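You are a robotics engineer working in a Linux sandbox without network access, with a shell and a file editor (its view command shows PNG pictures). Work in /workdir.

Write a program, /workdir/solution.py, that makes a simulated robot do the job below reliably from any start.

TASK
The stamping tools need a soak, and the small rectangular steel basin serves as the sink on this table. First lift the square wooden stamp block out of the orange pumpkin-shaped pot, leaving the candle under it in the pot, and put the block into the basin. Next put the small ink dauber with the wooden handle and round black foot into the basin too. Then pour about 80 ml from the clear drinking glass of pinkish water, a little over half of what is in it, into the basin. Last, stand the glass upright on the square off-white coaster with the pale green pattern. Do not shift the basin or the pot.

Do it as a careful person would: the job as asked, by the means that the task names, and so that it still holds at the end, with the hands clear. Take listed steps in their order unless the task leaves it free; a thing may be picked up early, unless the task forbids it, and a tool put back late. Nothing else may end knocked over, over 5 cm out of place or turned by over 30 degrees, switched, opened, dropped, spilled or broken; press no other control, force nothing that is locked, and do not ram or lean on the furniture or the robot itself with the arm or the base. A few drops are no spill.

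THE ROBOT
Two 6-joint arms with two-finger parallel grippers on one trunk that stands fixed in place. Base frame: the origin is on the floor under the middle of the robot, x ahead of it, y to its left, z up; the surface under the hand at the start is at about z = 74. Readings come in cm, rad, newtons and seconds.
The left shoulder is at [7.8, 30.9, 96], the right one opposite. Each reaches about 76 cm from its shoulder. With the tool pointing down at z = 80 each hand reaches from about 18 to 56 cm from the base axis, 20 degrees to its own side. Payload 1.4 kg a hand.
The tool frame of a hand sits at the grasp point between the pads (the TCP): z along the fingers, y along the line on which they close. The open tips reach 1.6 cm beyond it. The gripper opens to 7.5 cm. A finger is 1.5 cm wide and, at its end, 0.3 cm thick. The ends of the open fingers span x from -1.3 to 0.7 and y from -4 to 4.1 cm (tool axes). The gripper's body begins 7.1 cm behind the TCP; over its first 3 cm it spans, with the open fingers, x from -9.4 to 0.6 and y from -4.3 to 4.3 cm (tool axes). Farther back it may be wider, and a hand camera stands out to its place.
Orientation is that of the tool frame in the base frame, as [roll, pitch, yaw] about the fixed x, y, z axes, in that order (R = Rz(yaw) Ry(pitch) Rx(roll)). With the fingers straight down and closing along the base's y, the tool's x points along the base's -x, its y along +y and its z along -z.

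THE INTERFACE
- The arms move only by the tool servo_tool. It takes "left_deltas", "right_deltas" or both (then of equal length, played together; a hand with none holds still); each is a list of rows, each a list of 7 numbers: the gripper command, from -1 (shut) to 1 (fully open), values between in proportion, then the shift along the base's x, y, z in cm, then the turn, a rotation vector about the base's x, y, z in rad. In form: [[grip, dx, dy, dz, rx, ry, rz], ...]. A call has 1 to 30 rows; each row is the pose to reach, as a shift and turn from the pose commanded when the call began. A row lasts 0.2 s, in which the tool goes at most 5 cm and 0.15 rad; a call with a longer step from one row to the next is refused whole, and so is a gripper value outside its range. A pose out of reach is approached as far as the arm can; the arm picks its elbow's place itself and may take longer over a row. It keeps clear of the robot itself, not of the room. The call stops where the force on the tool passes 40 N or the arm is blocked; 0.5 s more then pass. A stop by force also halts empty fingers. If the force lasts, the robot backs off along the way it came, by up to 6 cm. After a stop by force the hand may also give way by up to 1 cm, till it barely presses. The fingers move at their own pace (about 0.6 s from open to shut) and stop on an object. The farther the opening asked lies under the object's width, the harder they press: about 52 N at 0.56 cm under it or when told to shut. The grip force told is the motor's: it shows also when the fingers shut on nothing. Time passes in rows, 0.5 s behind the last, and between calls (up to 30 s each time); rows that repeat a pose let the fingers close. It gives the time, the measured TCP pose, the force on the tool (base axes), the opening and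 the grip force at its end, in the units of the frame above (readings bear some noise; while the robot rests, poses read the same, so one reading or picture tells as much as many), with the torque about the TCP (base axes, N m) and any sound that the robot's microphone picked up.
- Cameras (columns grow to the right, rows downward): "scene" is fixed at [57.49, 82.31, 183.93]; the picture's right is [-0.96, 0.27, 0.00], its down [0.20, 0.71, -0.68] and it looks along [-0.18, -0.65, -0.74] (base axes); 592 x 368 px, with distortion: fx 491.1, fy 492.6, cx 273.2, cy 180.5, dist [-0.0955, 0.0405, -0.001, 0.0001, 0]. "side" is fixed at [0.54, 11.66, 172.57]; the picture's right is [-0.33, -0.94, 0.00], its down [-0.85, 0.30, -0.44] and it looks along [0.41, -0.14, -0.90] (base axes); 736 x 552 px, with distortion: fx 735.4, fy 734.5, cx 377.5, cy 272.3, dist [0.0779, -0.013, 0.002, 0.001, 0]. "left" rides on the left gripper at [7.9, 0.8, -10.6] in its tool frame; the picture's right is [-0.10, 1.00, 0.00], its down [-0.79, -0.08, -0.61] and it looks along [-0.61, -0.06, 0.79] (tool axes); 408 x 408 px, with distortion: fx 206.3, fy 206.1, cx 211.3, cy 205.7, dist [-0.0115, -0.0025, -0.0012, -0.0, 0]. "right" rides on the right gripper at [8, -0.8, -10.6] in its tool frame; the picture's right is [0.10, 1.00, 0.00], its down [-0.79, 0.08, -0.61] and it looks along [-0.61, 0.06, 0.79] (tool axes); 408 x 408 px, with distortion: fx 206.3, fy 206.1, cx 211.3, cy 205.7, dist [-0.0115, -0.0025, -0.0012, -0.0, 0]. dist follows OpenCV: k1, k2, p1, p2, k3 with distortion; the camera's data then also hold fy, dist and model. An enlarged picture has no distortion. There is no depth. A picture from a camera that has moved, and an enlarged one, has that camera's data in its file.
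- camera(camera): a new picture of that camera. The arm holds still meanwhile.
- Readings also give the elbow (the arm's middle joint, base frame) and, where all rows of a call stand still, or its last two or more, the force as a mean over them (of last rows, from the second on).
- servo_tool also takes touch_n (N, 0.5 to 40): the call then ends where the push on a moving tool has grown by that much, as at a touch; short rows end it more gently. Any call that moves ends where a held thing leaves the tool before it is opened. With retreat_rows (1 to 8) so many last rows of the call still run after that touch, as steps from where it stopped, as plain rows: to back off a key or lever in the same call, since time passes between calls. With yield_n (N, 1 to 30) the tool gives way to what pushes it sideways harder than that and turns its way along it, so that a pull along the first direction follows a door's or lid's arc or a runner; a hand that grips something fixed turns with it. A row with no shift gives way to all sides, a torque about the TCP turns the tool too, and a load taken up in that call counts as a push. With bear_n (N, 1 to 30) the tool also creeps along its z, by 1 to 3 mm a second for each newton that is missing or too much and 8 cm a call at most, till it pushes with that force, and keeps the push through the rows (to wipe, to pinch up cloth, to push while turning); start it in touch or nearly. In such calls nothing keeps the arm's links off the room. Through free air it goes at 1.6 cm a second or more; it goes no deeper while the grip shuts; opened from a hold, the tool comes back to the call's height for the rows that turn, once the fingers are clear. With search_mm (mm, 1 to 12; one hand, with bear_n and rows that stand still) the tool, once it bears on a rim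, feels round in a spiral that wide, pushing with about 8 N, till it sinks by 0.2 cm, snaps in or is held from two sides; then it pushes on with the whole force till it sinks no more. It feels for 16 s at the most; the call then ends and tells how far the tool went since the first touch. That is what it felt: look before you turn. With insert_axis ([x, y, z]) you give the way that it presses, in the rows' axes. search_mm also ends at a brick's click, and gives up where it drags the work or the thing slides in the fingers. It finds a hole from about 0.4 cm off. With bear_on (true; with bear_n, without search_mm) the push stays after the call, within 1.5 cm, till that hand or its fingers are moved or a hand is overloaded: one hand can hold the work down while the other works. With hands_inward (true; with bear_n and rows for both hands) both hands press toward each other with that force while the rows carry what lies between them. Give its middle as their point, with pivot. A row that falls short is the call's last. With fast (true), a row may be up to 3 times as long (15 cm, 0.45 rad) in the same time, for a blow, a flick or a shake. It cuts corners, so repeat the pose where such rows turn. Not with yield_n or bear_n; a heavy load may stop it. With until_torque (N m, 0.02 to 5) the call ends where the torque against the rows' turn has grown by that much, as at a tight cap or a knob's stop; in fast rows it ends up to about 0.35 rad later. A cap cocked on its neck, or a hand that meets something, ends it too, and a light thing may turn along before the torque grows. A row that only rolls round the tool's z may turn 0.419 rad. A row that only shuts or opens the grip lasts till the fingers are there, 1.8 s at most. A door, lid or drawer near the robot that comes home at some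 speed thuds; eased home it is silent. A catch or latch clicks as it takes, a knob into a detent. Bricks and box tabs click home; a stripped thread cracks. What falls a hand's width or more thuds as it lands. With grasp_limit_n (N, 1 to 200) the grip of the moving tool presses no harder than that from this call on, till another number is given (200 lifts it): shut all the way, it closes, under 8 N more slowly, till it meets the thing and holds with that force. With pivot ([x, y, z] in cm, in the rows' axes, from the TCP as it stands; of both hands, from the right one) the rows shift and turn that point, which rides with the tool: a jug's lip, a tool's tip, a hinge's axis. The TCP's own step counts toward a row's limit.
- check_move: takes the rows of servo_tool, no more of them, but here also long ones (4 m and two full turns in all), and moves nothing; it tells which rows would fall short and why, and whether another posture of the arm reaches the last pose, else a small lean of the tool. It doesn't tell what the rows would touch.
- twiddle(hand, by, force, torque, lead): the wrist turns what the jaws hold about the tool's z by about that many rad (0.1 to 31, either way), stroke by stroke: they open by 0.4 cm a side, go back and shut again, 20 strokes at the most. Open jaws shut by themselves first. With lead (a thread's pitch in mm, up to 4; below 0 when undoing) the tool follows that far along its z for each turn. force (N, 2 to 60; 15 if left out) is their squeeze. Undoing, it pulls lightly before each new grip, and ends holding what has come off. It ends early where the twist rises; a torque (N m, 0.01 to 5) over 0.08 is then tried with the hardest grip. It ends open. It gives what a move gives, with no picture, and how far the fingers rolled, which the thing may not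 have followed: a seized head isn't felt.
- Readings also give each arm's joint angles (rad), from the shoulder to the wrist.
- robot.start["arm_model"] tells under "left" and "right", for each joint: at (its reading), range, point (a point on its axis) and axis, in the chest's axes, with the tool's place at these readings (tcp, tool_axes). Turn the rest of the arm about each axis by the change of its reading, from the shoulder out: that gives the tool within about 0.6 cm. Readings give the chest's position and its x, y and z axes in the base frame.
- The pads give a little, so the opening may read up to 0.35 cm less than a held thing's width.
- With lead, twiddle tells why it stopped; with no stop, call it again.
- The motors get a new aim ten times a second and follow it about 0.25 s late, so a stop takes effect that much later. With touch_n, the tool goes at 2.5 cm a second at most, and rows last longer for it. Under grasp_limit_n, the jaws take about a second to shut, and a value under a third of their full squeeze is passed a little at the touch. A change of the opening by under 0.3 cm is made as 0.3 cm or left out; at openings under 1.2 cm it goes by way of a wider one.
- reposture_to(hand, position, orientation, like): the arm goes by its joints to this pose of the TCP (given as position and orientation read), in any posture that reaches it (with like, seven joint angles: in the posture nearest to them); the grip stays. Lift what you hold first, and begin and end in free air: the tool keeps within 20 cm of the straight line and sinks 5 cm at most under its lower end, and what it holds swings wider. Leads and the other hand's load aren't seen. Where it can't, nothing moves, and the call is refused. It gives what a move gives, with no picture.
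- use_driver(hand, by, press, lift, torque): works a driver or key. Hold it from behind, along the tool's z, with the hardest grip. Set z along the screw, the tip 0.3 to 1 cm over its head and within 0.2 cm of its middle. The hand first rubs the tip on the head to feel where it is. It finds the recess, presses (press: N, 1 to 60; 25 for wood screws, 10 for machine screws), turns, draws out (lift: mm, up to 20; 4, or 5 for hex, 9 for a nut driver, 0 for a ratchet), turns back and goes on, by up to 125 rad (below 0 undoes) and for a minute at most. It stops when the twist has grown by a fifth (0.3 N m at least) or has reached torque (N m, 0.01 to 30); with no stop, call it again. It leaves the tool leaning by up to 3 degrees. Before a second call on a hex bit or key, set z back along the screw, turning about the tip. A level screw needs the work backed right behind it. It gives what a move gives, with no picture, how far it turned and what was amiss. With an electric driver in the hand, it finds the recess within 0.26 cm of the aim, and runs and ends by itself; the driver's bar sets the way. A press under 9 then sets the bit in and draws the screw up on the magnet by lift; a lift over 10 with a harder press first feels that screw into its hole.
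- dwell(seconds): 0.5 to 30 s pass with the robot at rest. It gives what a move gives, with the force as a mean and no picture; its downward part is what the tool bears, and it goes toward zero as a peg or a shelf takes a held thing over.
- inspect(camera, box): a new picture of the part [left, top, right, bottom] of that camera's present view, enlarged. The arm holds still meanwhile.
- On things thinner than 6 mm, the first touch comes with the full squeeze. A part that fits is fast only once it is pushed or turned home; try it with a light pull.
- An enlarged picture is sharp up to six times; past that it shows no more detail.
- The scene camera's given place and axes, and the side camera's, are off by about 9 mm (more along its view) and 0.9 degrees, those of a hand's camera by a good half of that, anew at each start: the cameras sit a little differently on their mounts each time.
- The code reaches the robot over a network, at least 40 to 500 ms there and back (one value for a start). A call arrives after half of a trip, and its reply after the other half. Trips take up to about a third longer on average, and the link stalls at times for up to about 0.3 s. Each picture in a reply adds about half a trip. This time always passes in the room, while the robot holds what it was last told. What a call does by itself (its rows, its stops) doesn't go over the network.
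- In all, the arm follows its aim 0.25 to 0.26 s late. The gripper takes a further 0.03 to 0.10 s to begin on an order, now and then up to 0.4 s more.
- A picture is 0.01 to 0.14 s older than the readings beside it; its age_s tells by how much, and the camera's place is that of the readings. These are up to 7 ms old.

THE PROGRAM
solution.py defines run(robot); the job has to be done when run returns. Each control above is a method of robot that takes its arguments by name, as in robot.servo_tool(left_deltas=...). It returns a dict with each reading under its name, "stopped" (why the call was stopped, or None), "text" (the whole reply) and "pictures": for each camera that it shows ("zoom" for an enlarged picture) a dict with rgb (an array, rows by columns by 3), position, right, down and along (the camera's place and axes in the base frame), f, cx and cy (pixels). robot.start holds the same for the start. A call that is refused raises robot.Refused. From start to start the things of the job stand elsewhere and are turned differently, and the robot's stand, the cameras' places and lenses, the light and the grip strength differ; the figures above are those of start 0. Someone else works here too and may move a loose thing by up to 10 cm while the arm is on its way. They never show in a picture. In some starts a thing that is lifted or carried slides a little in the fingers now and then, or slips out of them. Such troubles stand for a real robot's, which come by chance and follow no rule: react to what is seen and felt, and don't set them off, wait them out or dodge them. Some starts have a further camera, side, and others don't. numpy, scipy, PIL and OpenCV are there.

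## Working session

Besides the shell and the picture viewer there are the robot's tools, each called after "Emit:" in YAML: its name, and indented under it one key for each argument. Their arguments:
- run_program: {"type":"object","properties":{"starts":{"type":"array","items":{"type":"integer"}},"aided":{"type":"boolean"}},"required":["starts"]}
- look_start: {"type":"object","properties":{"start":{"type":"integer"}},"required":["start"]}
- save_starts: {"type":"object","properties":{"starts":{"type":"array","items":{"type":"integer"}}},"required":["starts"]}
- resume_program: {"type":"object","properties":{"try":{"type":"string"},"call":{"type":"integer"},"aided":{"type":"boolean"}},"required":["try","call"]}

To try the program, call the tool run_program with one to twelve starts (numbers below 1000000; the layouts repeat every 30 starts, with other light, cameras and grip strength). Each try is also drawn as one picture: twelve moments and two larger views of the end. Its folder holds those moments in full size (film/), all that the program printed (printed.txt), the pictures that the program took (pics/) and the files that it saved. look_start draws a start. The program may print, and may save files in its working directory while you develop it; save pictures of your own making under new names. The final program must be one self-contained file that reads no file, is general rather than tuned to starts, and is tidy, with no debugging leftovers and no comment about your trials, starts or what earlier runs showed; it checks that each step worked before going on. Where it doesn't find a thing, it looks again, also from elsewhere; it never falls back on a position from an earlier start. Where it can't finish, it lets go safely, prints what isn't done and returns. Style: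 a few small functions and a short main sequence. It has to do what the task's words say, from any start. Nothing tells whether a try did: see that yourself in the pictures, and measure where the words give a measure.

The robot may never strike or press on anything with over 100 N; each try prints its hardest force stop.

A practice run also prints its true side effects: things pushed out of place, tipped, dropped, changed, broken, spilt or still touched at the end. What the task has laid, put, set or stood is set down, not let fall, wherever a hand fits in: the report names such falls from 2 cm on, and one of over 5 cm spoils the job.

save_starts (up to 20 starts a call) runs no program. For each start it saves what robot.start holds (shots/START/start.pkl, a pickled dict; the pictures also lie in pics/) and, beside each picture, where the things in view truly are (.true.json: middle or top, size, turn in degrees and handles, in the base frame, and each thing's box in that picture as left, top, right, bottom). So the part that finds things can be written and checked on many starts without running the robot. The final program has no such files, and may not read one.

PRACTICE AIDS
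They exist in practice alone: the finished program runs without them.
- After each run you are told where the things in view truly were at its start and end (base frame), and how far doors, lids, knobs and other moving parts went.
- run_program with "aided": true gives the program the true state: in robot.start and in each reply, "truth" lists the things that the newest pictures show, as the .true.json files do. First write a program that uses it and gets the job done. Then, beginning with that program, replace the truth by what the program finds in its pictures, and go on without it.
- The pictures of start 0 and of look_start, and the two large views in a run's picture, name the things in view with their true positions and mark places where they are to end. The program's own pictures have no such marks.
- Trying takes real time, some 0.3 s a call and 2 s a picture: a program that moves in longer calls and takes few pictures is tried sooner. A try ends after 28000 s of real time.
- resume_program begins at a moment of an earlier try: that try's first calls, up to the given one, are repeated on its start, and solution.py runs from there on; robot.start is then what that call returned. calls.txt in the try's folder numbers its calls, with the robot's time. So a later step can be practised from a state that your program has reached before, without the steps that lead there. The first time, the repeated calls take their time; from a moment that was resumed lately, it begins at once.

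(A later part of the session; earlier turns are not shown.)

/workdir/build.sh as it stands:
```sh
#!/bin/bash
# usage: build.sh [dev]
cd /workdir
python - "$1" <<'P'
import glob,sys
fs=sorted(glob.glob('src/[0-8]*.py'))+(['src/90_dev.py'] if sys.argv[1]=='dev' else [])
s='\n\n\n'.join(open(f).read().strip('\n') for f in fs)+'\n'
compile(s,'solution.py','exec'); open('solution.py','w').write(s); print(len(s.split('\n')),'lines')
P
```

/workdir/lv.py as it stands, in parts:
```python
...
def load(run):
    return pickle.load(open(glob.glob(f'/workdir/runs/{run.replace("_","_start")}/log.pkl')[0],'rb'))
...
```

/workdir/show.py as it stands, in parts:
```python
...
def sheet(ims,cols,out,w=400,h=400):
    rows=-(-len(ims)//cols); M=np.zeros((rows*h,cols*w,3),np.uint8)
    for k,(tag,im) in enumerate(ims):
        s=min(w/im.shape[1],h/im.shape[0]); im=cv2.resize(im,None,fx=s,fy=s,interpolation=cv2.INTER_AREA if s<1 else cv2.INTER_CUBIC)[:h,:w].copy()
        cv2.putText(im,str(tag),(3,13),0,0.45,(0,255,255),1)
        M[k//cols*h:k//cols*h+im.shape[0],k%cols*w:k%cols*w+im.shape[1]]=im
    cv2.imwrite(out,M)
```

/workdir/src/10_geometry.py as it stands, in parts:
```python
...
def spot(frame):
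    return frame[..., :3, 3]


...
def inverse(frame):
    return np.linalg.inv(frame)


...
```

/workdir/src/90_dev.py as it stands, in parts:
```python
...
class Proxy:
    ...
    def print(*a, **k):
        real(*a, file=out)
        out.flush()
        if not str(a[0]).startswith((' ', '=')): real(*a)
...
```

Emit:
run_program:
  starts: [126,128,134,135,139,142,146,149]
  aided: false

```text
start 126: the program ran to its end; ended at 295 s after 172 calls; force stops 0; side effects: none; picture: runs/025_start126/film.png
truly, at the start (base frame, cm): flower rubber stamp middle [42.0, 15.0, 82.7], turned 0.0 degrees; cleaner tank middle [56.4, -9.2, 77.0], turned -65.0 degrees; ink dauber middle [39.5, -8.3, 77.5], turned -178.0 degrees; dye cup middle [55.2, -29.1, 78.6], turned 31.0 degrees; coaster blank middle [37.2, -20.2, 74.3], turned 125.0 degrees; pumpkin bowl middle [42.0, 15.0, 79.8], turned 0.0 degrees; pillar candle middle [42.0, 15.0, 78.0], turned 0.0 degrees; folder wallet middle [63.8, -6.2, 116.7], turned -90.0 degrees; stamp set middle [64.8, -32.4, 119.1], turned -90.0 degrees
truly, at the end (base frame, cm): flower rubber stamp middle [56.2, -7.2, 76.9], turned -64.0 degrees; cleaner tank middle [56.4, -9.2, 77.0], turned -65.0 degrees; ink dauber middle [55.7, -12.5, 77.9], turned 169.0 degrees; dye cup middle [37.9, -20.2, 79.2], turned 26.0 degrees; coaster blank middle [37.2, -20.2, 74.3], turned 125.0 degrees; pumpkin bowl middle [42.0, 15.0, 79.8], turned 0.0 degrees; pillar candle middle [42.0, 15.0, 78.0], turned 0.0 degrees; stamp set middle [64.8, -45.2, 119.1], turned -90.0 degrees
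truly, parts that move: left paper tower top drawer slides from 0 (shut) to 270 (open) mm: 0 at the start, 0 to 0 on the way, 0 at the end; left paper tower fifth drawer slides from 0 (shut) to 270 (open) mm: 0 at the start, 0 to 0 on the way, 0 at the end; right paper tower top drawer slides from 0 (shut) to 270 (open) mm: 0 at the start, 0 to 0 on the way, 0 at the end; right paper tower sixth drawer slides from 0 (shut) to 270 (open) mm: 0 at the start, 0 to 0 on the way, 0 at the end; right paper tower fifth drawer slides from 0 (shut) to 270 (open) mm: 0 at the start, 0 to 0 on the way, 0 at the end
water 135 (0.97)
tilt 63.7 -> 64.1
water 57 (0.99)
Done, with 78 ml poured.
end clock 295 cpu 58 mem 315 widths [3.92, 2.19, 0.78, 0.73]

start 128: the program ran to its end; ended at 305 s after 186 calls; force stops 0; side effects: none; picture: runs/025_start128/film.png
truly, at the start (base frame, cm): flower rubber stamp middle [42.0, 15.0, 82.7], turned 0.0 degrees; cleaner tank middle [58.0, -8.7, 77.0], turned -87.0 degrees; ink dauber middle [46.6, -13.7, 77.5], turned 129.0 degrees; dye cup middle [51.5, -35.8, 78.6], turned 58.0 degrees; coaster blank middle [34.9, -37.4, 74.3], turned 90.0 degrees; pumpkin bowl middle [42.0, 15.0, 79.8], turned 0.0 degrees; pillar candle middle [42.0, 15.0, 78.0], turned 0.0 degrees; stamp set middle [64.8, -32.4, 119.1], turned -90.0 degrees; right paper tower top drawer middle [45.7, -30.3, 61.2], slid to 0.0 (shut 0.0, open 27.0); stamp set middle [64.8, -45.2, 119.1], turned -90.0 degrees; stamp set middle [69.7, 35.4, 121.4], turned -90.0 degrees; folder wallet middle [63.8, -6.2, 116.7], turned -90.0 degrees
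truly, at the end (base frame, cm): flower rubber stamp middle [56.9, -7.0, 77.0], turned -78.0 degrees; cleaner tank middle [58.0, -8.7, 77.0], turned -87.0 degrees; ink dauber middle [57.2, -12.4, 77.9], turned 119.0 degrees; dye cup middle [35.1, -37.5, 79.2], turned 12.0 degrees; coaster blank middle [35.0, -37.5, 74.3], turned 90.0 degrees; pumpkin bowl middle [42.0, 15.0, 79.8], turned 0.0 degrees; pillar candle middle [42.0, 15.0, 78.0], turned 0.0 degrees; stamp set middle [64.8, -45.2, 119.1], turned -90.0 degrees; stamp set middle [64.8, -32.4, 119.1], turned -90.0 degrees
truly, parts that move: right paper tower top drawer slides from 0 (shut) to 270 (open) mm: 0 at the start, 0 to 0 on the way, 0 at the end; left paper tower top drawer slides from 0 (shut) to 270 (open) mm: 0 at the start, 0 to 0 on the way, 0 at the end; left paper tower fifth drawer slides from 0 (shut) to 270 (open) mm: 0 at the start, 0 to 0 on the way, 0 at the end; left paper tower fourth drawer slides from 0 (shut) to 270 (open) mm: 0 at the start, 0 to 0 on the way, 0 at the end; right paper tower sixth drawer slides from 0 (shut) to 270 (open) mm: 0 at the start, 0 to 0 on the way, 0 at the end; right paper tower fifth drawer slides from 0 (shut) to 270 (open) mm: 0 at the start, 0 to 0 on the way, 0 at the end; stamping platform lid turns from 0 (shut) to 125 (open) degrees: -0 at the start, -0 to -0 on the way, -0 at the end
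water 133 (0.89)
tilt 64.0 -> 64.1
water 83 (0.80)
tilt 70.1 -> 70.0
water 51 (0.81)
Done, with 82 ml poured.
end clock 305 cpu 53 mem 314 widths [3.91, 2.18, 0.71, 0.65]

start 134: the program ran to its end; ended at 299 s after 181 calls; force stops 0; side effects: none; picture: runs/025_start134/film.png
truly, at the start (base frame, cm): flower rubber stamp middle [42.0, 20.0, 82.7], turned 0.0 degrees; cleaner tank middle [52.6, 1.2, 77.0], turned -12.0 degrees; ink dauber middle [38.9, -7.6, 77.5], turned 150.0 degrees; dye cup middle [54.5, -15.3, 78.6], turned -71.0 degrees; coaster blank middle [35.2, -17.2, 74.3], turned -168.0 degrees; pumpkin bowl middle [42.0, 20.0, 79.8], turned 0.0 degrees; pillar candle middle [42.0, 20.0, 78.0], turned 0.0 degrees; stamp set middle [64.8, -27.4, 119.1], turned -90.0 degrees; folder wallet middle [63.8, -1.2, 116.7], turned -90.0 degrees; right paper tower top drawer middle [45.7, -25.3, 61.2], slid to 0.0 (shut 0.0, open 27.0)
truly, at the end (base frame, cm): flower rubber stamp middle [47.3, 0.4, 76.9], turned -17.0 degrees; cleaner tank middle [52.6, 1.2, 77.0], turned -12.0 degrees; ink dauber middle [54.3, 2.9, 76.8], turned -142.0 degrees; dye cup middle [35.7, -17.1, 79.2], turned -28.0 degrees; coaster blank middle [35.2, -17.2, 74.3], turned -168.0 degrees; pumpkin bowl middle [42.0, 20.0, 79.8], turned 0.0 degrees; pillar candle middle [42.0, 20.0, 78.0], turned 0.0 degrees; stamp set middle [64.8, -40.2, 119.1], turned -90.0 degrees; stamp set middle [64.8, -27.4, 119.1], turned -90.0 degrees
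truly, parts that move: right paper tower top drawer slides from 0 (shut) to 270 (open) mm: 0 at the start, 0 to 0 on the way, 0 at the end; left paper tower top drawer slides from 0 (shut) to 270 (open) mm: 0 at the start, 0 to 0 on the way, 0 at the end; left paper tower fifth drawer slides from 0 (shut) to 270 (open) mm: 0 at the start, 0 to 0 on the way, 0 at the end; right paper tower sixth drawer slides from 0 (shut) to 270 (open) mm: 0 at the start, 0 to 0 on the way, 0 at the end; right paper tower fifth drawer slides from 0 (shut) to 270 (open) mm: 0 at the start, 0 to 0 on the way, 0 at the end
water 138 (1.19)
tilt 62.9 -> 63.6
water 72 (1.09)
tilt 66.6 -> 67.0
water 55 (1.00)
Done, with 83 ml poured.
end clock 299 cpu 60 mem 314 widths [3.9, 2.22, 0.6]

start 135: the program ran to its end; ended at 294 s after 184 calls; force stops 0; side effects: none; picture: runs/025_start135/film.png
truly, at the start (base frame, cm): flower rubber stamp middle [42.0, 20.0, 82.7], turned 0.0 degrees; cleaner tank middle [54.9, -0.9, 77.0], turned 12.0 degrees; ink dauber middle [40.6, 0.0, 77.5], turned -155.0 degrees; dye cup middle [61.1, -23.2, 78.6], turned -72.0 degrees; coaster blank middle [45.7, -31.5, 74.3], turned -128.0 degrees; pumpkin bowl middle [42.0, 20.0, 79.8], turned 0.0 degrees; pillar candle middle [42.0, 20.0, 78.0], turned 0.0 degrees; folder wallet middle [63.8, -1.2, 116.7], turned -90.0 degrees; stamp set middle [64.8, -27.4, 119.1], turned -90.0 degrees; right paper tower top drawer middle [45.7, -25.3, 61.2], slid to 0.0 (shut 0.0, open 27.0)
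truly, at the end (base frame, cm): flower rubber stamp middle [51.4, -2.7, 76.9], turned 0.0 degrees; cleaner tank middle [54.9, -0.9, 77.0], turned 12.0 degrees; ink dauber middle [57.1, 0.4, 77.9], turned -169.0 degrees; dye cup middle [46.3, -31.5, 79.2], turned -79.0 degrees; coaster blank middle [45.7, -31.5, 74.3], turned -128.0 degrees; pumpkin bowl middle [42.0, 20.0, 79.8], turned 0.0 degrees; pillar candle middle [42.0, 20.0, 78.0], turned 0.0 degrees; stamp set middle [64.8, -27.4, 119.1], turned -90.0 degrees
truly, parts that move: right paper tower top drawer slides from 0 (shut) to 270 (open) mm: 0 at the start, 0 to 0 on the way, 0 at the end; left paper tower top drawer slides from 0 (shut) to 270 (open) mm: 0 at the start, 0 to 0 on the way, 0 at the end; left paper tower fifth drawer slides from 0 (shut) to 270 (open) mm: 0 at the start, 0 to 0 on the way, 0 at the end; right paper tower sixth drawer slides from 0 (shut) to 270 (open) mm: 0 at the start, 0 to 0 on the way, 0 at the end; stamping platform lid turns from 0 (shut) to 125 (open) degrees: -0 at the start, -0 to -0 on the way, -0 at the end
water 141 (1.07)
tilt 62.2 -> 62.8
water 74 (1.17)
tilt 65.7 -> 66.0
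water 63 (1.11)
Done, with 78 ml poured.
end clock 294 cpu 55 mem 314 widths [3.92, 2.23, 0.58]

start 139: the program ran to its end; ended at 331 s after 188 calls; force stops 0; side effects: none; picture: runs/025_start139/film.png
truly, at the start (base frame, cm): flower rubber stamp middle [47.0, 15.0, 82.7], turned 0.0 degrees; cleaner tank middle [62.7, -4.5, 77.0], turned 88.0 degrees; ink dauber middle [45.9, -0.8, 77.5], turned 114.0 degrees; dye cup middle [58.7, -19.8, 78.6], turned 149.0 degrees; coaster blank middle [42.1, -34.2, 74.3], turned -70.0 degrees; pumpkin bowl middle [47.0, 15.0, 79.8], turned 0.0 degrees; pillar candle middle [47.0, 15.0, 78.0], turned 0.0 degrees; folder wallet middle [68.8, -6.2, 116.7], turned -90.0 degrees
truly, at the end (base frame, cm): flower rubber stamp middle [63.1, -9.1, 76.9], turned -77.0 degrees; cleaner tank middle [62.7, -4.5, 77.0], turned 88.0 degrees; ink dauber middle [60.6, -3.5, 76.8], turned 146.0 degrees; dye cup middle [42.6, -34.7, 79.2], turned 108.0 degrees; coaster blank middle [42.4, -34.3, 74.3], turned -70.0 degrees; pumpkin bowl middle [47.0, 15.0, 79.8], turned 0.0 degrees; pillar candle middle [47.0, 15.0, 78.0], turned 0.0 degrees
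truly, parts that move: left paper tower top drawer slides from 0 (shut) to 270 (open) mm: 0 at the start, 0 to 0 on the way, 0 at the end; left paper tower fifth drawer slides from 0 (shut) to 270 (open) mm: 0 at the start, 0 to 0 on the way, 0 at the end; right paper tower top drawer slides from 0 (shut) to 270 (open) mm: 0 at the start, 0 to 0 on the way, 0 at the end; right paper tower sixth drawer slides from 0 (shut) to 270 (open) mm: 0 at the start, 0 to 0 on the way, 0 at the end; right paper tower fifth drawer slides from 0 (shut) to 270 (open) mm: 0 at the start, 0 to 0 on the way, 0 at the end; stamping platform lid turns from 0 (shut) to 125 (open) degrees: -0 at the start, -0 to -0 on the way, -0 at the end
water 138 (1.00)
tilt 62.9 -> 63.6
water 79 (0.94)
tilt 67.9 -> 68.0
water 55 (0.92)
Done, with 83 ml poured.
end clock 331 cpu 57 mem 314 widths [3.94, 2.17, 0.7]

start 142: the program ran to its end; ended at 288 s after 190 calls; force stops 0; side effects: none; picture: runs/025_start142/film.png
truly, at the start (base frame, cm): flower rubber stamp middle [42.0, 20.0, 82.7], turned 0.0 degrees; cleaner tank middle [59.2, 2.6, 77.0], turned -90.0 degrees; ink dauber middle [35.1, 3.5, 77.5], turned 49.0 degrees; dye cup middle [57.8, -16.9, 78.6], turned -132.0 degrees; coaster blank middle [39.3, -21.7, 74.3], turned -127.0 degrees; pumpkin bowl middle [42.0, 20.0, 79.8], turned 0.0 degrees; pillar candle middle [42.0, 20.0, 78.0], turned 0.0 degrees; folder wallet middle [63.8, -1.2, 116.7], turned -90.0 degrees; note block middle [67.8, 7.0, 81.1], turned -90.0 degrees; paper pad middle [44.9, 18.9, 60.2], turned -90.0 degrees; left paper tower top drawer middle [45.8, 19.3, 60.2], slid to 0.0 (shut 0.0, open 27.0)
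truly, at the end (base frame, cm): flower rubber stamp middle [57.3, -2.1, 76.9], turned 7.0 degrees; cleaner tank middle [59.1, 2.6, 77.0], turned -91.0 degrees; ink dauber middle [59.4, 4.8, 76.8], turned -13.0 degrees; dye cup middle [39.7, -21.9, 79.2], turned -146.0 degrees; coaster blank middle [39.3, -21.7, 74.3], turned -127.0 degrees; pumpkin bowl middle [42.0, 20.0, 79.8], turned 0.0 degrees; pillar candle middle [42.0, 20.0, 78.0], turned 0.0 degrees
truly, parts that move: left paper tower top drawer slides from 0 (shut) to 270 (open) mm: 0 at the start, 0 to 0 on the way, 0 at the end; left paper tower fifth drawer slides from 0 (shut) to 270 (open) mm: 0 at the start, 0 to 0 on the way, 0 at the end; right paper tower top drawer slides from 0 (shut) to 270 (open) mm: 0 at the start, 0 to 0 on the way, 0 at the end; right paper tower sixth drawer slides from 0 (shut) to 270 (open) mm: 0 at the start, 0 to 0 on the way, 0 at the end; left paper tower fourth drawer slides from 0 (shut) to 270 (open) mm: 0 at the start, 0 to 0 on the way, 0 at the end
water 141 (0.83)
tilt 62.2 -> 62.9
water 86 (0.90)
tilt 67.8 -> 68.3
water 64 (1.03)
Done, with 77 ml poured.
end clock 288 cpu 58 mem 316 widths [3.92, 2.24, 0.8, 0.73, 0.66, 0.56]

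start 146: the program ran to its end; ended at 297 s after 187 calls; force stops 0; side effects: none; picture: runs/025_start146/film.png
truly, at the start (base frame, cm): flower rubber stamp middle [47.0, 15.0, 82.7], turned 0.0 degrees; cleaner tank middle [57.2, -6.1, 77.0], turned 154.0 degrees; ink dauber middle [44.3, -0.6, 77.5], turned -166.0 degrees; dye cup middle [66.0, -22.1, 78.6], turned -86.0 degrees; coaster blank middle [41.3, -22.8, 74.3], turned 170.0 degrees; pumpkin bowl middle [47.0, 15.0, 79.8], turned 0.0 degrees; pillar candle middle [47.0, 15.0, 78.0], turned 0.0 degrees; stamp set middle [69.8, -32.4, 119.1], turned -90.0 degrees; folder wallet middle [68.8, -6.2, 116.7], turned -90.0 degrees; right paper tower top drawer middle [50.7, -30.3, 61.2], slid to 0.0 (shut 0.0, open 27.0)
truly, at the end (base frame, cm): flower rubber stamp middle [57.2, -6.1, 76.9], turned -31.0 degrees; cleaner tank middle [57.2, -6.1, 77.0], turned 154.0 degrees; ink dauber middle [60.0, -8.9, 77.9], turned -173.0 degrees; dye cup middle [41.8, -22.8, 79.2], turned -43.0 degrees; coaster blank middle [41.6, -22.6, 74.3], turned 170.0 degrees; pumpkin bowl middle [47.0, 15.0, 79.8], turned 0.0 degrees; pillar candle middle [47.0, 15.0, 78.0], turned 0.0 degrees
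truly, parts that move: right paper tower top drawer slides from 0 (shut) to 270 (open) mm: 0 at the start, 0 to 0 on the way, 0 at the end; left paper tower top drawer slides from 0 (shut) to 270 (open) mm: 0 at the start, 0 to 0 on the way, 0 at the end; left paper tower fifth drawer slides from 0 (shut) to 270 (open) mm: 0 at the start, 0 to 0 on the way, 0 at the end; right paper tower sixth drawer slides from 0 (shut) to 270 (open) mm: 0 at the start, 0 to 0 on the way, 0 at the end; right paper tower fifth drawer slides from 0 (shut) to 270 (open) mm: 0 at the start, 0 to 0 on the way, 0 at the end
water 143 (0.99)
tilt 61.8 -> 62.8
water 72 (1.07)
tilt 64.8 -> 64.7
water 58 (1.21)
Done, with 84 ml poured.
end clock 297 cpu 52 mem 314 widths [3.92, 2.18, 0.69, 0.62]

start 149: the program ran to its end; ended at 336 s after 208 calls; force stops 0; side effects: none; picture: runs/025_start149/film.png
truly, at the start (base frame, cm): flower rubber stamp middle [47.0, 25.0, 82.7], turned 0.0 degrees; cleaner tank middle [55.9, 3.5, 77.0], turned -134.0 degrees; ink dauber middle [35.7, -8.7, 77.5], turned -91.0 degrees; dye cup middle [66.3, -14.7, 78.6], turned -4.0 degrees; coaster blank middle [41.4, -19.8, 74.3], turned -142.0 degrees; pumpkin bowl middle [47.0, 25.0, 79.8], turned 0.0 degrees; pillar candle middle [47.0, 25.0, 78.0], turned 0.0 degrees
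truly, at the end (base frame, cm): flower rubber stamp middle [55.1, 0.7, 76.9], turned 55.0 degrees; cleaner tank middle [55.9, 3.5, 77.0], turned -134.0 degrees; ink dauber middle [54.6, 5.6, 76.8], turned -41.0 degrees; dye cup middle [42.0, -19.9, 79.2], turned -34.0 degrees; coaster blank middle [41.4, -19.8, 74.3], turned -143.0 degrees; pumpkin bowl middle [47.0, 25.0, 79.8], turned 0.0 degrees; pillar candle middle [47.0, 25.0, 78.0], turned 0.0 degrees
truly, parts that move: left paper tower top drawer slides from 0 (shut) to 270 (open) mm: 0 at the start, 0 to 0 on the way, 0 at the end; left paper tower fifth drawer slides from 0 (shut) to 270 (open) mm: 0 at the start, 0 to 0 on the way, 0 at the end; right paper tower top drawer slides from 0 (shut) to 270 (open) mm: 0 at the start, 0 to 0 on the way, 0 at the end; right paper tower sixth drawer slides from 0 (shut) to 270 (open) mm: 0 at the start, 0 to 0 on the way, 0 at the end; right paper tower fifth drawer slides from 0 (shut) to 270 (open) mm: 0 at the start, 0 to 0 on the way, 0 at the end; stamping platform lid turns from 0 (shut) to 125 (open) degrees: -0 at the start, -0 to -0 on the way, -0 at the end
water 140 (1.22)
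tilt 62.5 -> 63.3
water 66 (1.15)
tilt 64.9 -> 65.2
water 67 (1.01)
tilt 66.6 -> 66.8
water 58 (1.01)
Done, with 81 ml poured.
end clock 336 cpu 51 mem 314 widths [3.91, 2.21, 0.95, 0.71, 0.65, 0.54]
```

```bash
cd /workdir && python - <<'E'
from lv import *
ims=[]
for r in ('025_134','025_139','025_142','025_149'):
    A=load(r)
    L=[e for e in A if e['step'] and e['picture']['f']<210]
    g=[i for i,e in enumerate(L) if e['load'] and e['load'][0]=='glass' and e['step'].startswith('approach basin')][0]
    pick=[L[g]]+[e for e in L if e['step'].startswith('water_held')][:3]
    for e in pick: ims.append((f"{r}:{e['n']} {e['step']}",np.ascontiguousarray(e['picture']['rgb'][:300,50:350,::-1])))
    e=pick[1]; b=e['at']['basin']
    print(r,'dauber in basin',spot(inverse(b)@e['at']['dauber']).round(1),'block',spot(inverse(b)@e['at']['block']).round(1), 'glass', spot(inverse(b)@e['camera']@inverse(e['mount'])@e['load'][1]).round(1))
sheet(ims,4,'v/a.png',280,280)
E
```

```text
025_134 dauber in basin [-2.4  0.9  0.7] block [ 2.7 -0.3  0.8] glass [ 0.1 -1.  10.6]
025_139 dauber in basin [3.9 0.8 0.8] block [-1.6 -1.   0.8] glass [ 0.6 -1.2 11.4]
025_142 dauber in basin [-3.5 -1.   0.8] block [ 0.1 -1.4  0.8] glass [-0.7 -0.9 11.3]
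025_149 dauber in basin [3.7 0.6 0.8] block [-1.2 -0.2  0.8] glass [ 0.8  1.2 11.1]
```

View /workdir/v/a.png

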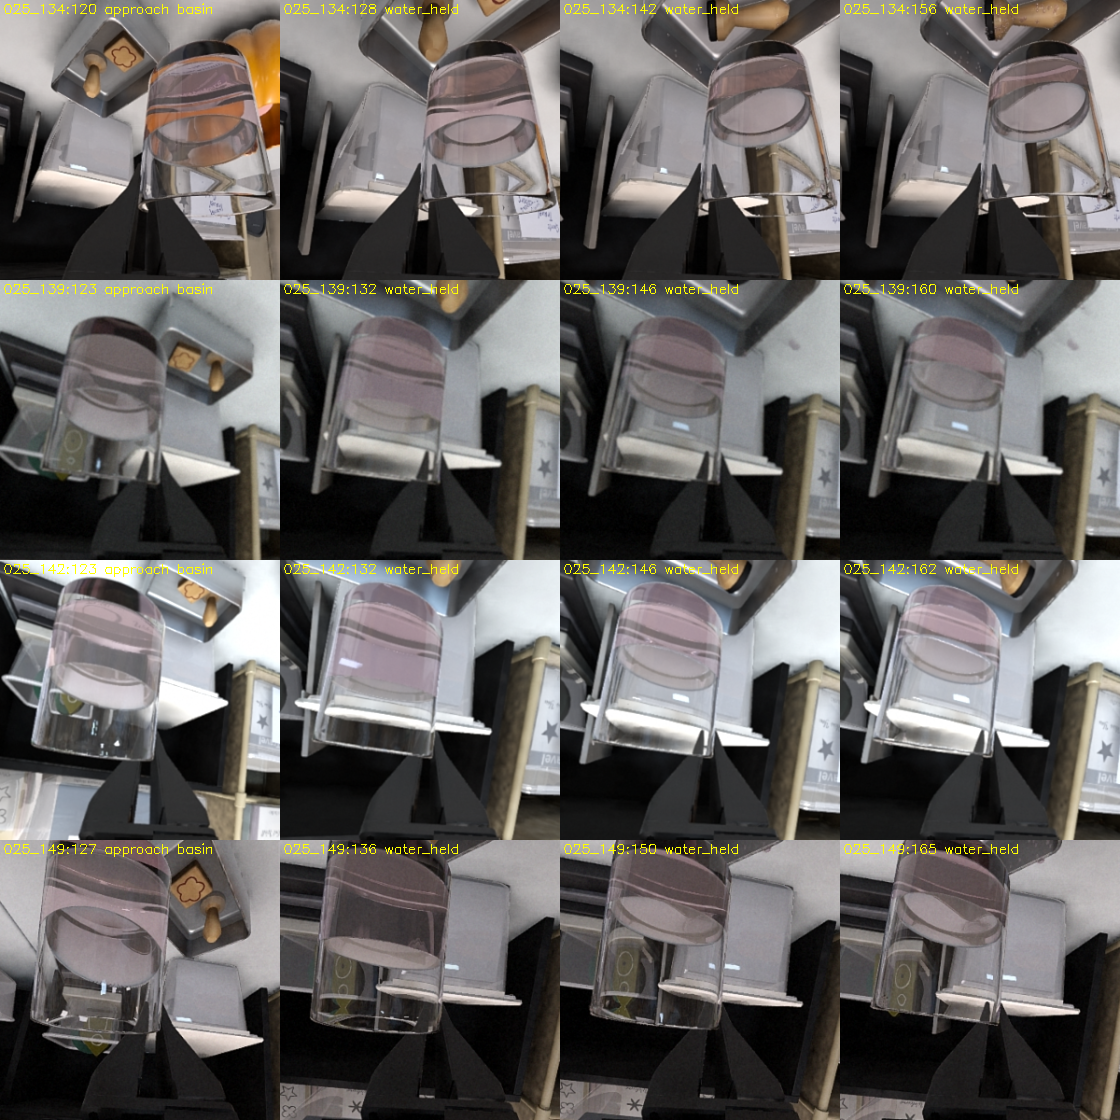

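```bash
cd /workdir && ./build.sh && grep -n -E '^\s*#' solution.py | cut -c1-150 && grep -n -E 'print\(|open\(|import |truth|pickle|DEV' solution.py && awk 'length>120' solution.py | wc -l && sed -n '/^def approach/,$p' solution.py | head -120
```

```text
1372 lines
23:# ---------------------------------------------------------------- poses
24:# A pose is a 4 x 4 matrix (cm); all of these also work on stacks of poses.
112:# ---------------------------------------------------------------- the arm's joints
150:# ---------------------------------------------------------------- seeing
151:# A thing is found by laying its outline over a picture and scoring the contrast along it. Each test
152:# gets the log colours just inside, on and just outside the outline.
243:# A thing's frame lies in the middle of its foot; round things face the camera with their x.
260:# Colours as ranges of brightness, warmth and pinkness against the table's (natural logs), and the
261:# share of a patch that should show them.
269:# The colours on each thing and round it.
279:# Points that enclose each thing.
288:# The turn after which an outline repeats, and the spacing of the places at which it is sought.
463:# ---------------------------------------------------------------- the glass from close by, and its water
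469:# The near and the far edge of the water's surface: each is sharp, and it is pinker below than above.
515:# ---------------------------------------------------------------- where things are
519:# What things lie in or on: half length, half width, and the height at which they rest there.
522:# How far (degrees) each joint may be from its reading, and the turn after which a thing fits the same way.
525:# The least score of a find, and how well it tells distance (as a share of it), tilt and turn (degrees).
528:# The x at which the table's front edge is sought, from far to near.
726:# ---------------------------------------------------------------- planning
727:# Poses are chosen from many candidates by a risk that grows as a joint nears its end or as the hand
728:# or its load nears something in the room.
731:# Things as upright solids: half length, half width, rounding and height.
735:# A finger from tip to root: z, its front and back x, and its thickness.
739:# The gripper's body and its camera as balls: middle and radius.
830:# For each thing: the height at which it is held, the spot on the pads, the opening to come in with,
831:# the least and the greatest width of a good grip, how far it is lifted, and the opening to let go with.
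836:# The glass's curved wall holds the fingers the farther apart, the deeper they sit on it.
840:# How high above the table each thing comes to rest in the end; the block floats.
931:# ---------------------------------------------------------------- moving
1092:# ---------------------------------------------------------------- the job
7:from collections import namedtuple
8:from copy import copy
10:import cv2
11:import numpy as np
12:from scipy import ndimage
13:from scipy.spatial.transform import Rotation
1351:            print("Setback:", trouble)
1369:        print(f"Not done: {', '.join(step[0] for step in steps)}.")
1371:        print(f"Done, with {world.full - world.water:.0f} ml poured.")
0
def approach(arm, name, plan, hover):
    """Brings the hand over the plan's first pose, looking twice on the way; gives its poses as last corrected."""
    world, tried = arm.world, []
    pairs = [(holder, "block") for holder in HELD_BY["block"] if world.within("block", holder)]
    wanted, doubted = next((pair for pair in pairs if name in pair), [name]), False
    for _ in range(5):
        known, (cost, *poses) = dict(world.at), plan()
        if cost > HOPELESS:
            raise Trouble(f"the hand can't get at the {name}")
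        arm.travel(viewpoint(arm, name, poses[0], tried))
        if name not in arm.look(*wanted):
            tried.append(arm.tool)
            continue
        if moved(known[name], world.at[name], 3.5, 360):
            raise Trouble(f"the {name} is not where it was")
        if any(moved(known[thing], world.at[thing], 2, 8 if thing == name else 360) for thing in wanted):
            known, poses = dict(world.at), plan()[1:]
        arm.travel(raised(world.at[name] @ inverse(known[name]) @ poses[0], hover), 1)
        if arm.verify(name) or doubted:
            return world.at[name] @ inverse(known[name]) @ np.array(poses)
        doubted = True
    find_again(world, name)
    raise Trouble(f"the {name} was lost from sight")


def close_on(arm, name, goal):
    """Lowers the fingers round the thing and shuts them; their width tells whether they must sit higher or deeper."""
    world, grip = arm.world, GRIPS[name]
    for _ in range(3):
        arm.grip(grip.opening)
        arm.descend(goal, 1.8, 0)
        if name == "glass":
            goal = inverse(world.at[name]) @ goal
            arm.verify(name)
            goal = world.at[name] @ goal
            if moved(goal, arm.tool, 0.9, 6):
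                arm.descend(goal, 1.8, 0)
            arm.ease(goal, -0.4, 3)
        arm.grip(0)
        if grip.least < arm.width < grip.most:
            return
        if arm.width < EMPTY:
            break
        goal = raised(goal, 0.5 if arm.width > grip.most else -0.4)
    arm.grip(grip.opening)
    arm.move(raised(goal, HOVER), pace=0.4)
    raise Trouble(f"the fingers missed the {name}")


def pick_up(world, name):
    """Gives the arm that holds the thing, after taking it if none does."""
    for arm in world.arms:
        if arm.load:
            return arm
    arm, held = choose_grip(world.arms, name)
    park(world, arm)
    close_on(arm, name, *approach(arm, name, lambda: plan_pick(arm, name, held), HOVER))
    arm.origin = world.at.pop(name)
    arm.load = name, inverse(arm.tool) @ arm.origin
    arm.ease(raised(arm.tool, GRIPS[name].lift), 1.8, None)
    if name == "glass":
        arm.review_hold()
    return arm


def set_down(arm, goal):
    """Lowers the load until it rests, lets go of it, and draws back to where it can be seen."""
    name, held = arm.load
    if name == "glass":
        arm.review_hold()
        goal = goal @ held @ inverse(arm.load[1])
    arm.descend(goal, 3, 1.3)
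    arm.ease(goal, -0.6, 2)
    if name != "block":
        arm.ease(raised(goal, -1.5), -0.5, 1)
    arm.unload(0.8)
    arm.grip(max(GRIPS[name].release, arm.width + 0.6))
    arm.move(raised(arm.tool, 5 if name == "glass" else 8), pace=0.4)
    arm.opening = OPEN
    arm.travel(viewpoint(arm, name, arm.tool))


def put_back(arm):
    goal = arm.origin @ inverse(arm.load[1])
    arm.travel(raised(goal, GRIPS[arm.load[0]].lift))
    set_down(arm, goal)


def check_pinch(arm):
    if arm.width < LOOSE:
        put_back(arm)
        raise Trouble("the glass slid in the fingers and has to be taken anew")


def into_basin(world, name):
    """Puts the thing into the basin, and checks that its wood shows there."""
    if not world.within(name, "basin"):
        arm = pick_up(world, name)
        set_down(arm, *approach(arm, "basin", lambda: plan_into_basin(arm, *arm.load), 7.5))
    arm = min(world.arms, key=lambda arm: distance(arm.tool, world.at["basin"])[0])
    arm.travel(viewpoint(arm, "basin", arm.tool))
    if "basin" not in arm.look("basin", "block"):
        raise Trouble("the basin doesn't show")
    view = arm.view()
    if name != "block":
        view = view.without(HULLS["block"], world.at["block"])
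    if view.likeness(WOOD_IN_BASIN, world.at["basin"]) < 1:
        find_again(world, name)
        raise Trouble(f"the {name} doesn't show in the basin")


def water_held(arm, expected):
    """The ml in the glass that the hand holds."""
    for _ in range(3):
        arm.robot.dwell(seconds=1)
        view = arm.review_hold()
        water, score = water_in(view, arm.tool @ arm.load[1], expected)
        if score > 0.65:
            return water
        arm.move(raised(arm.tool, 0.5, 2))
```

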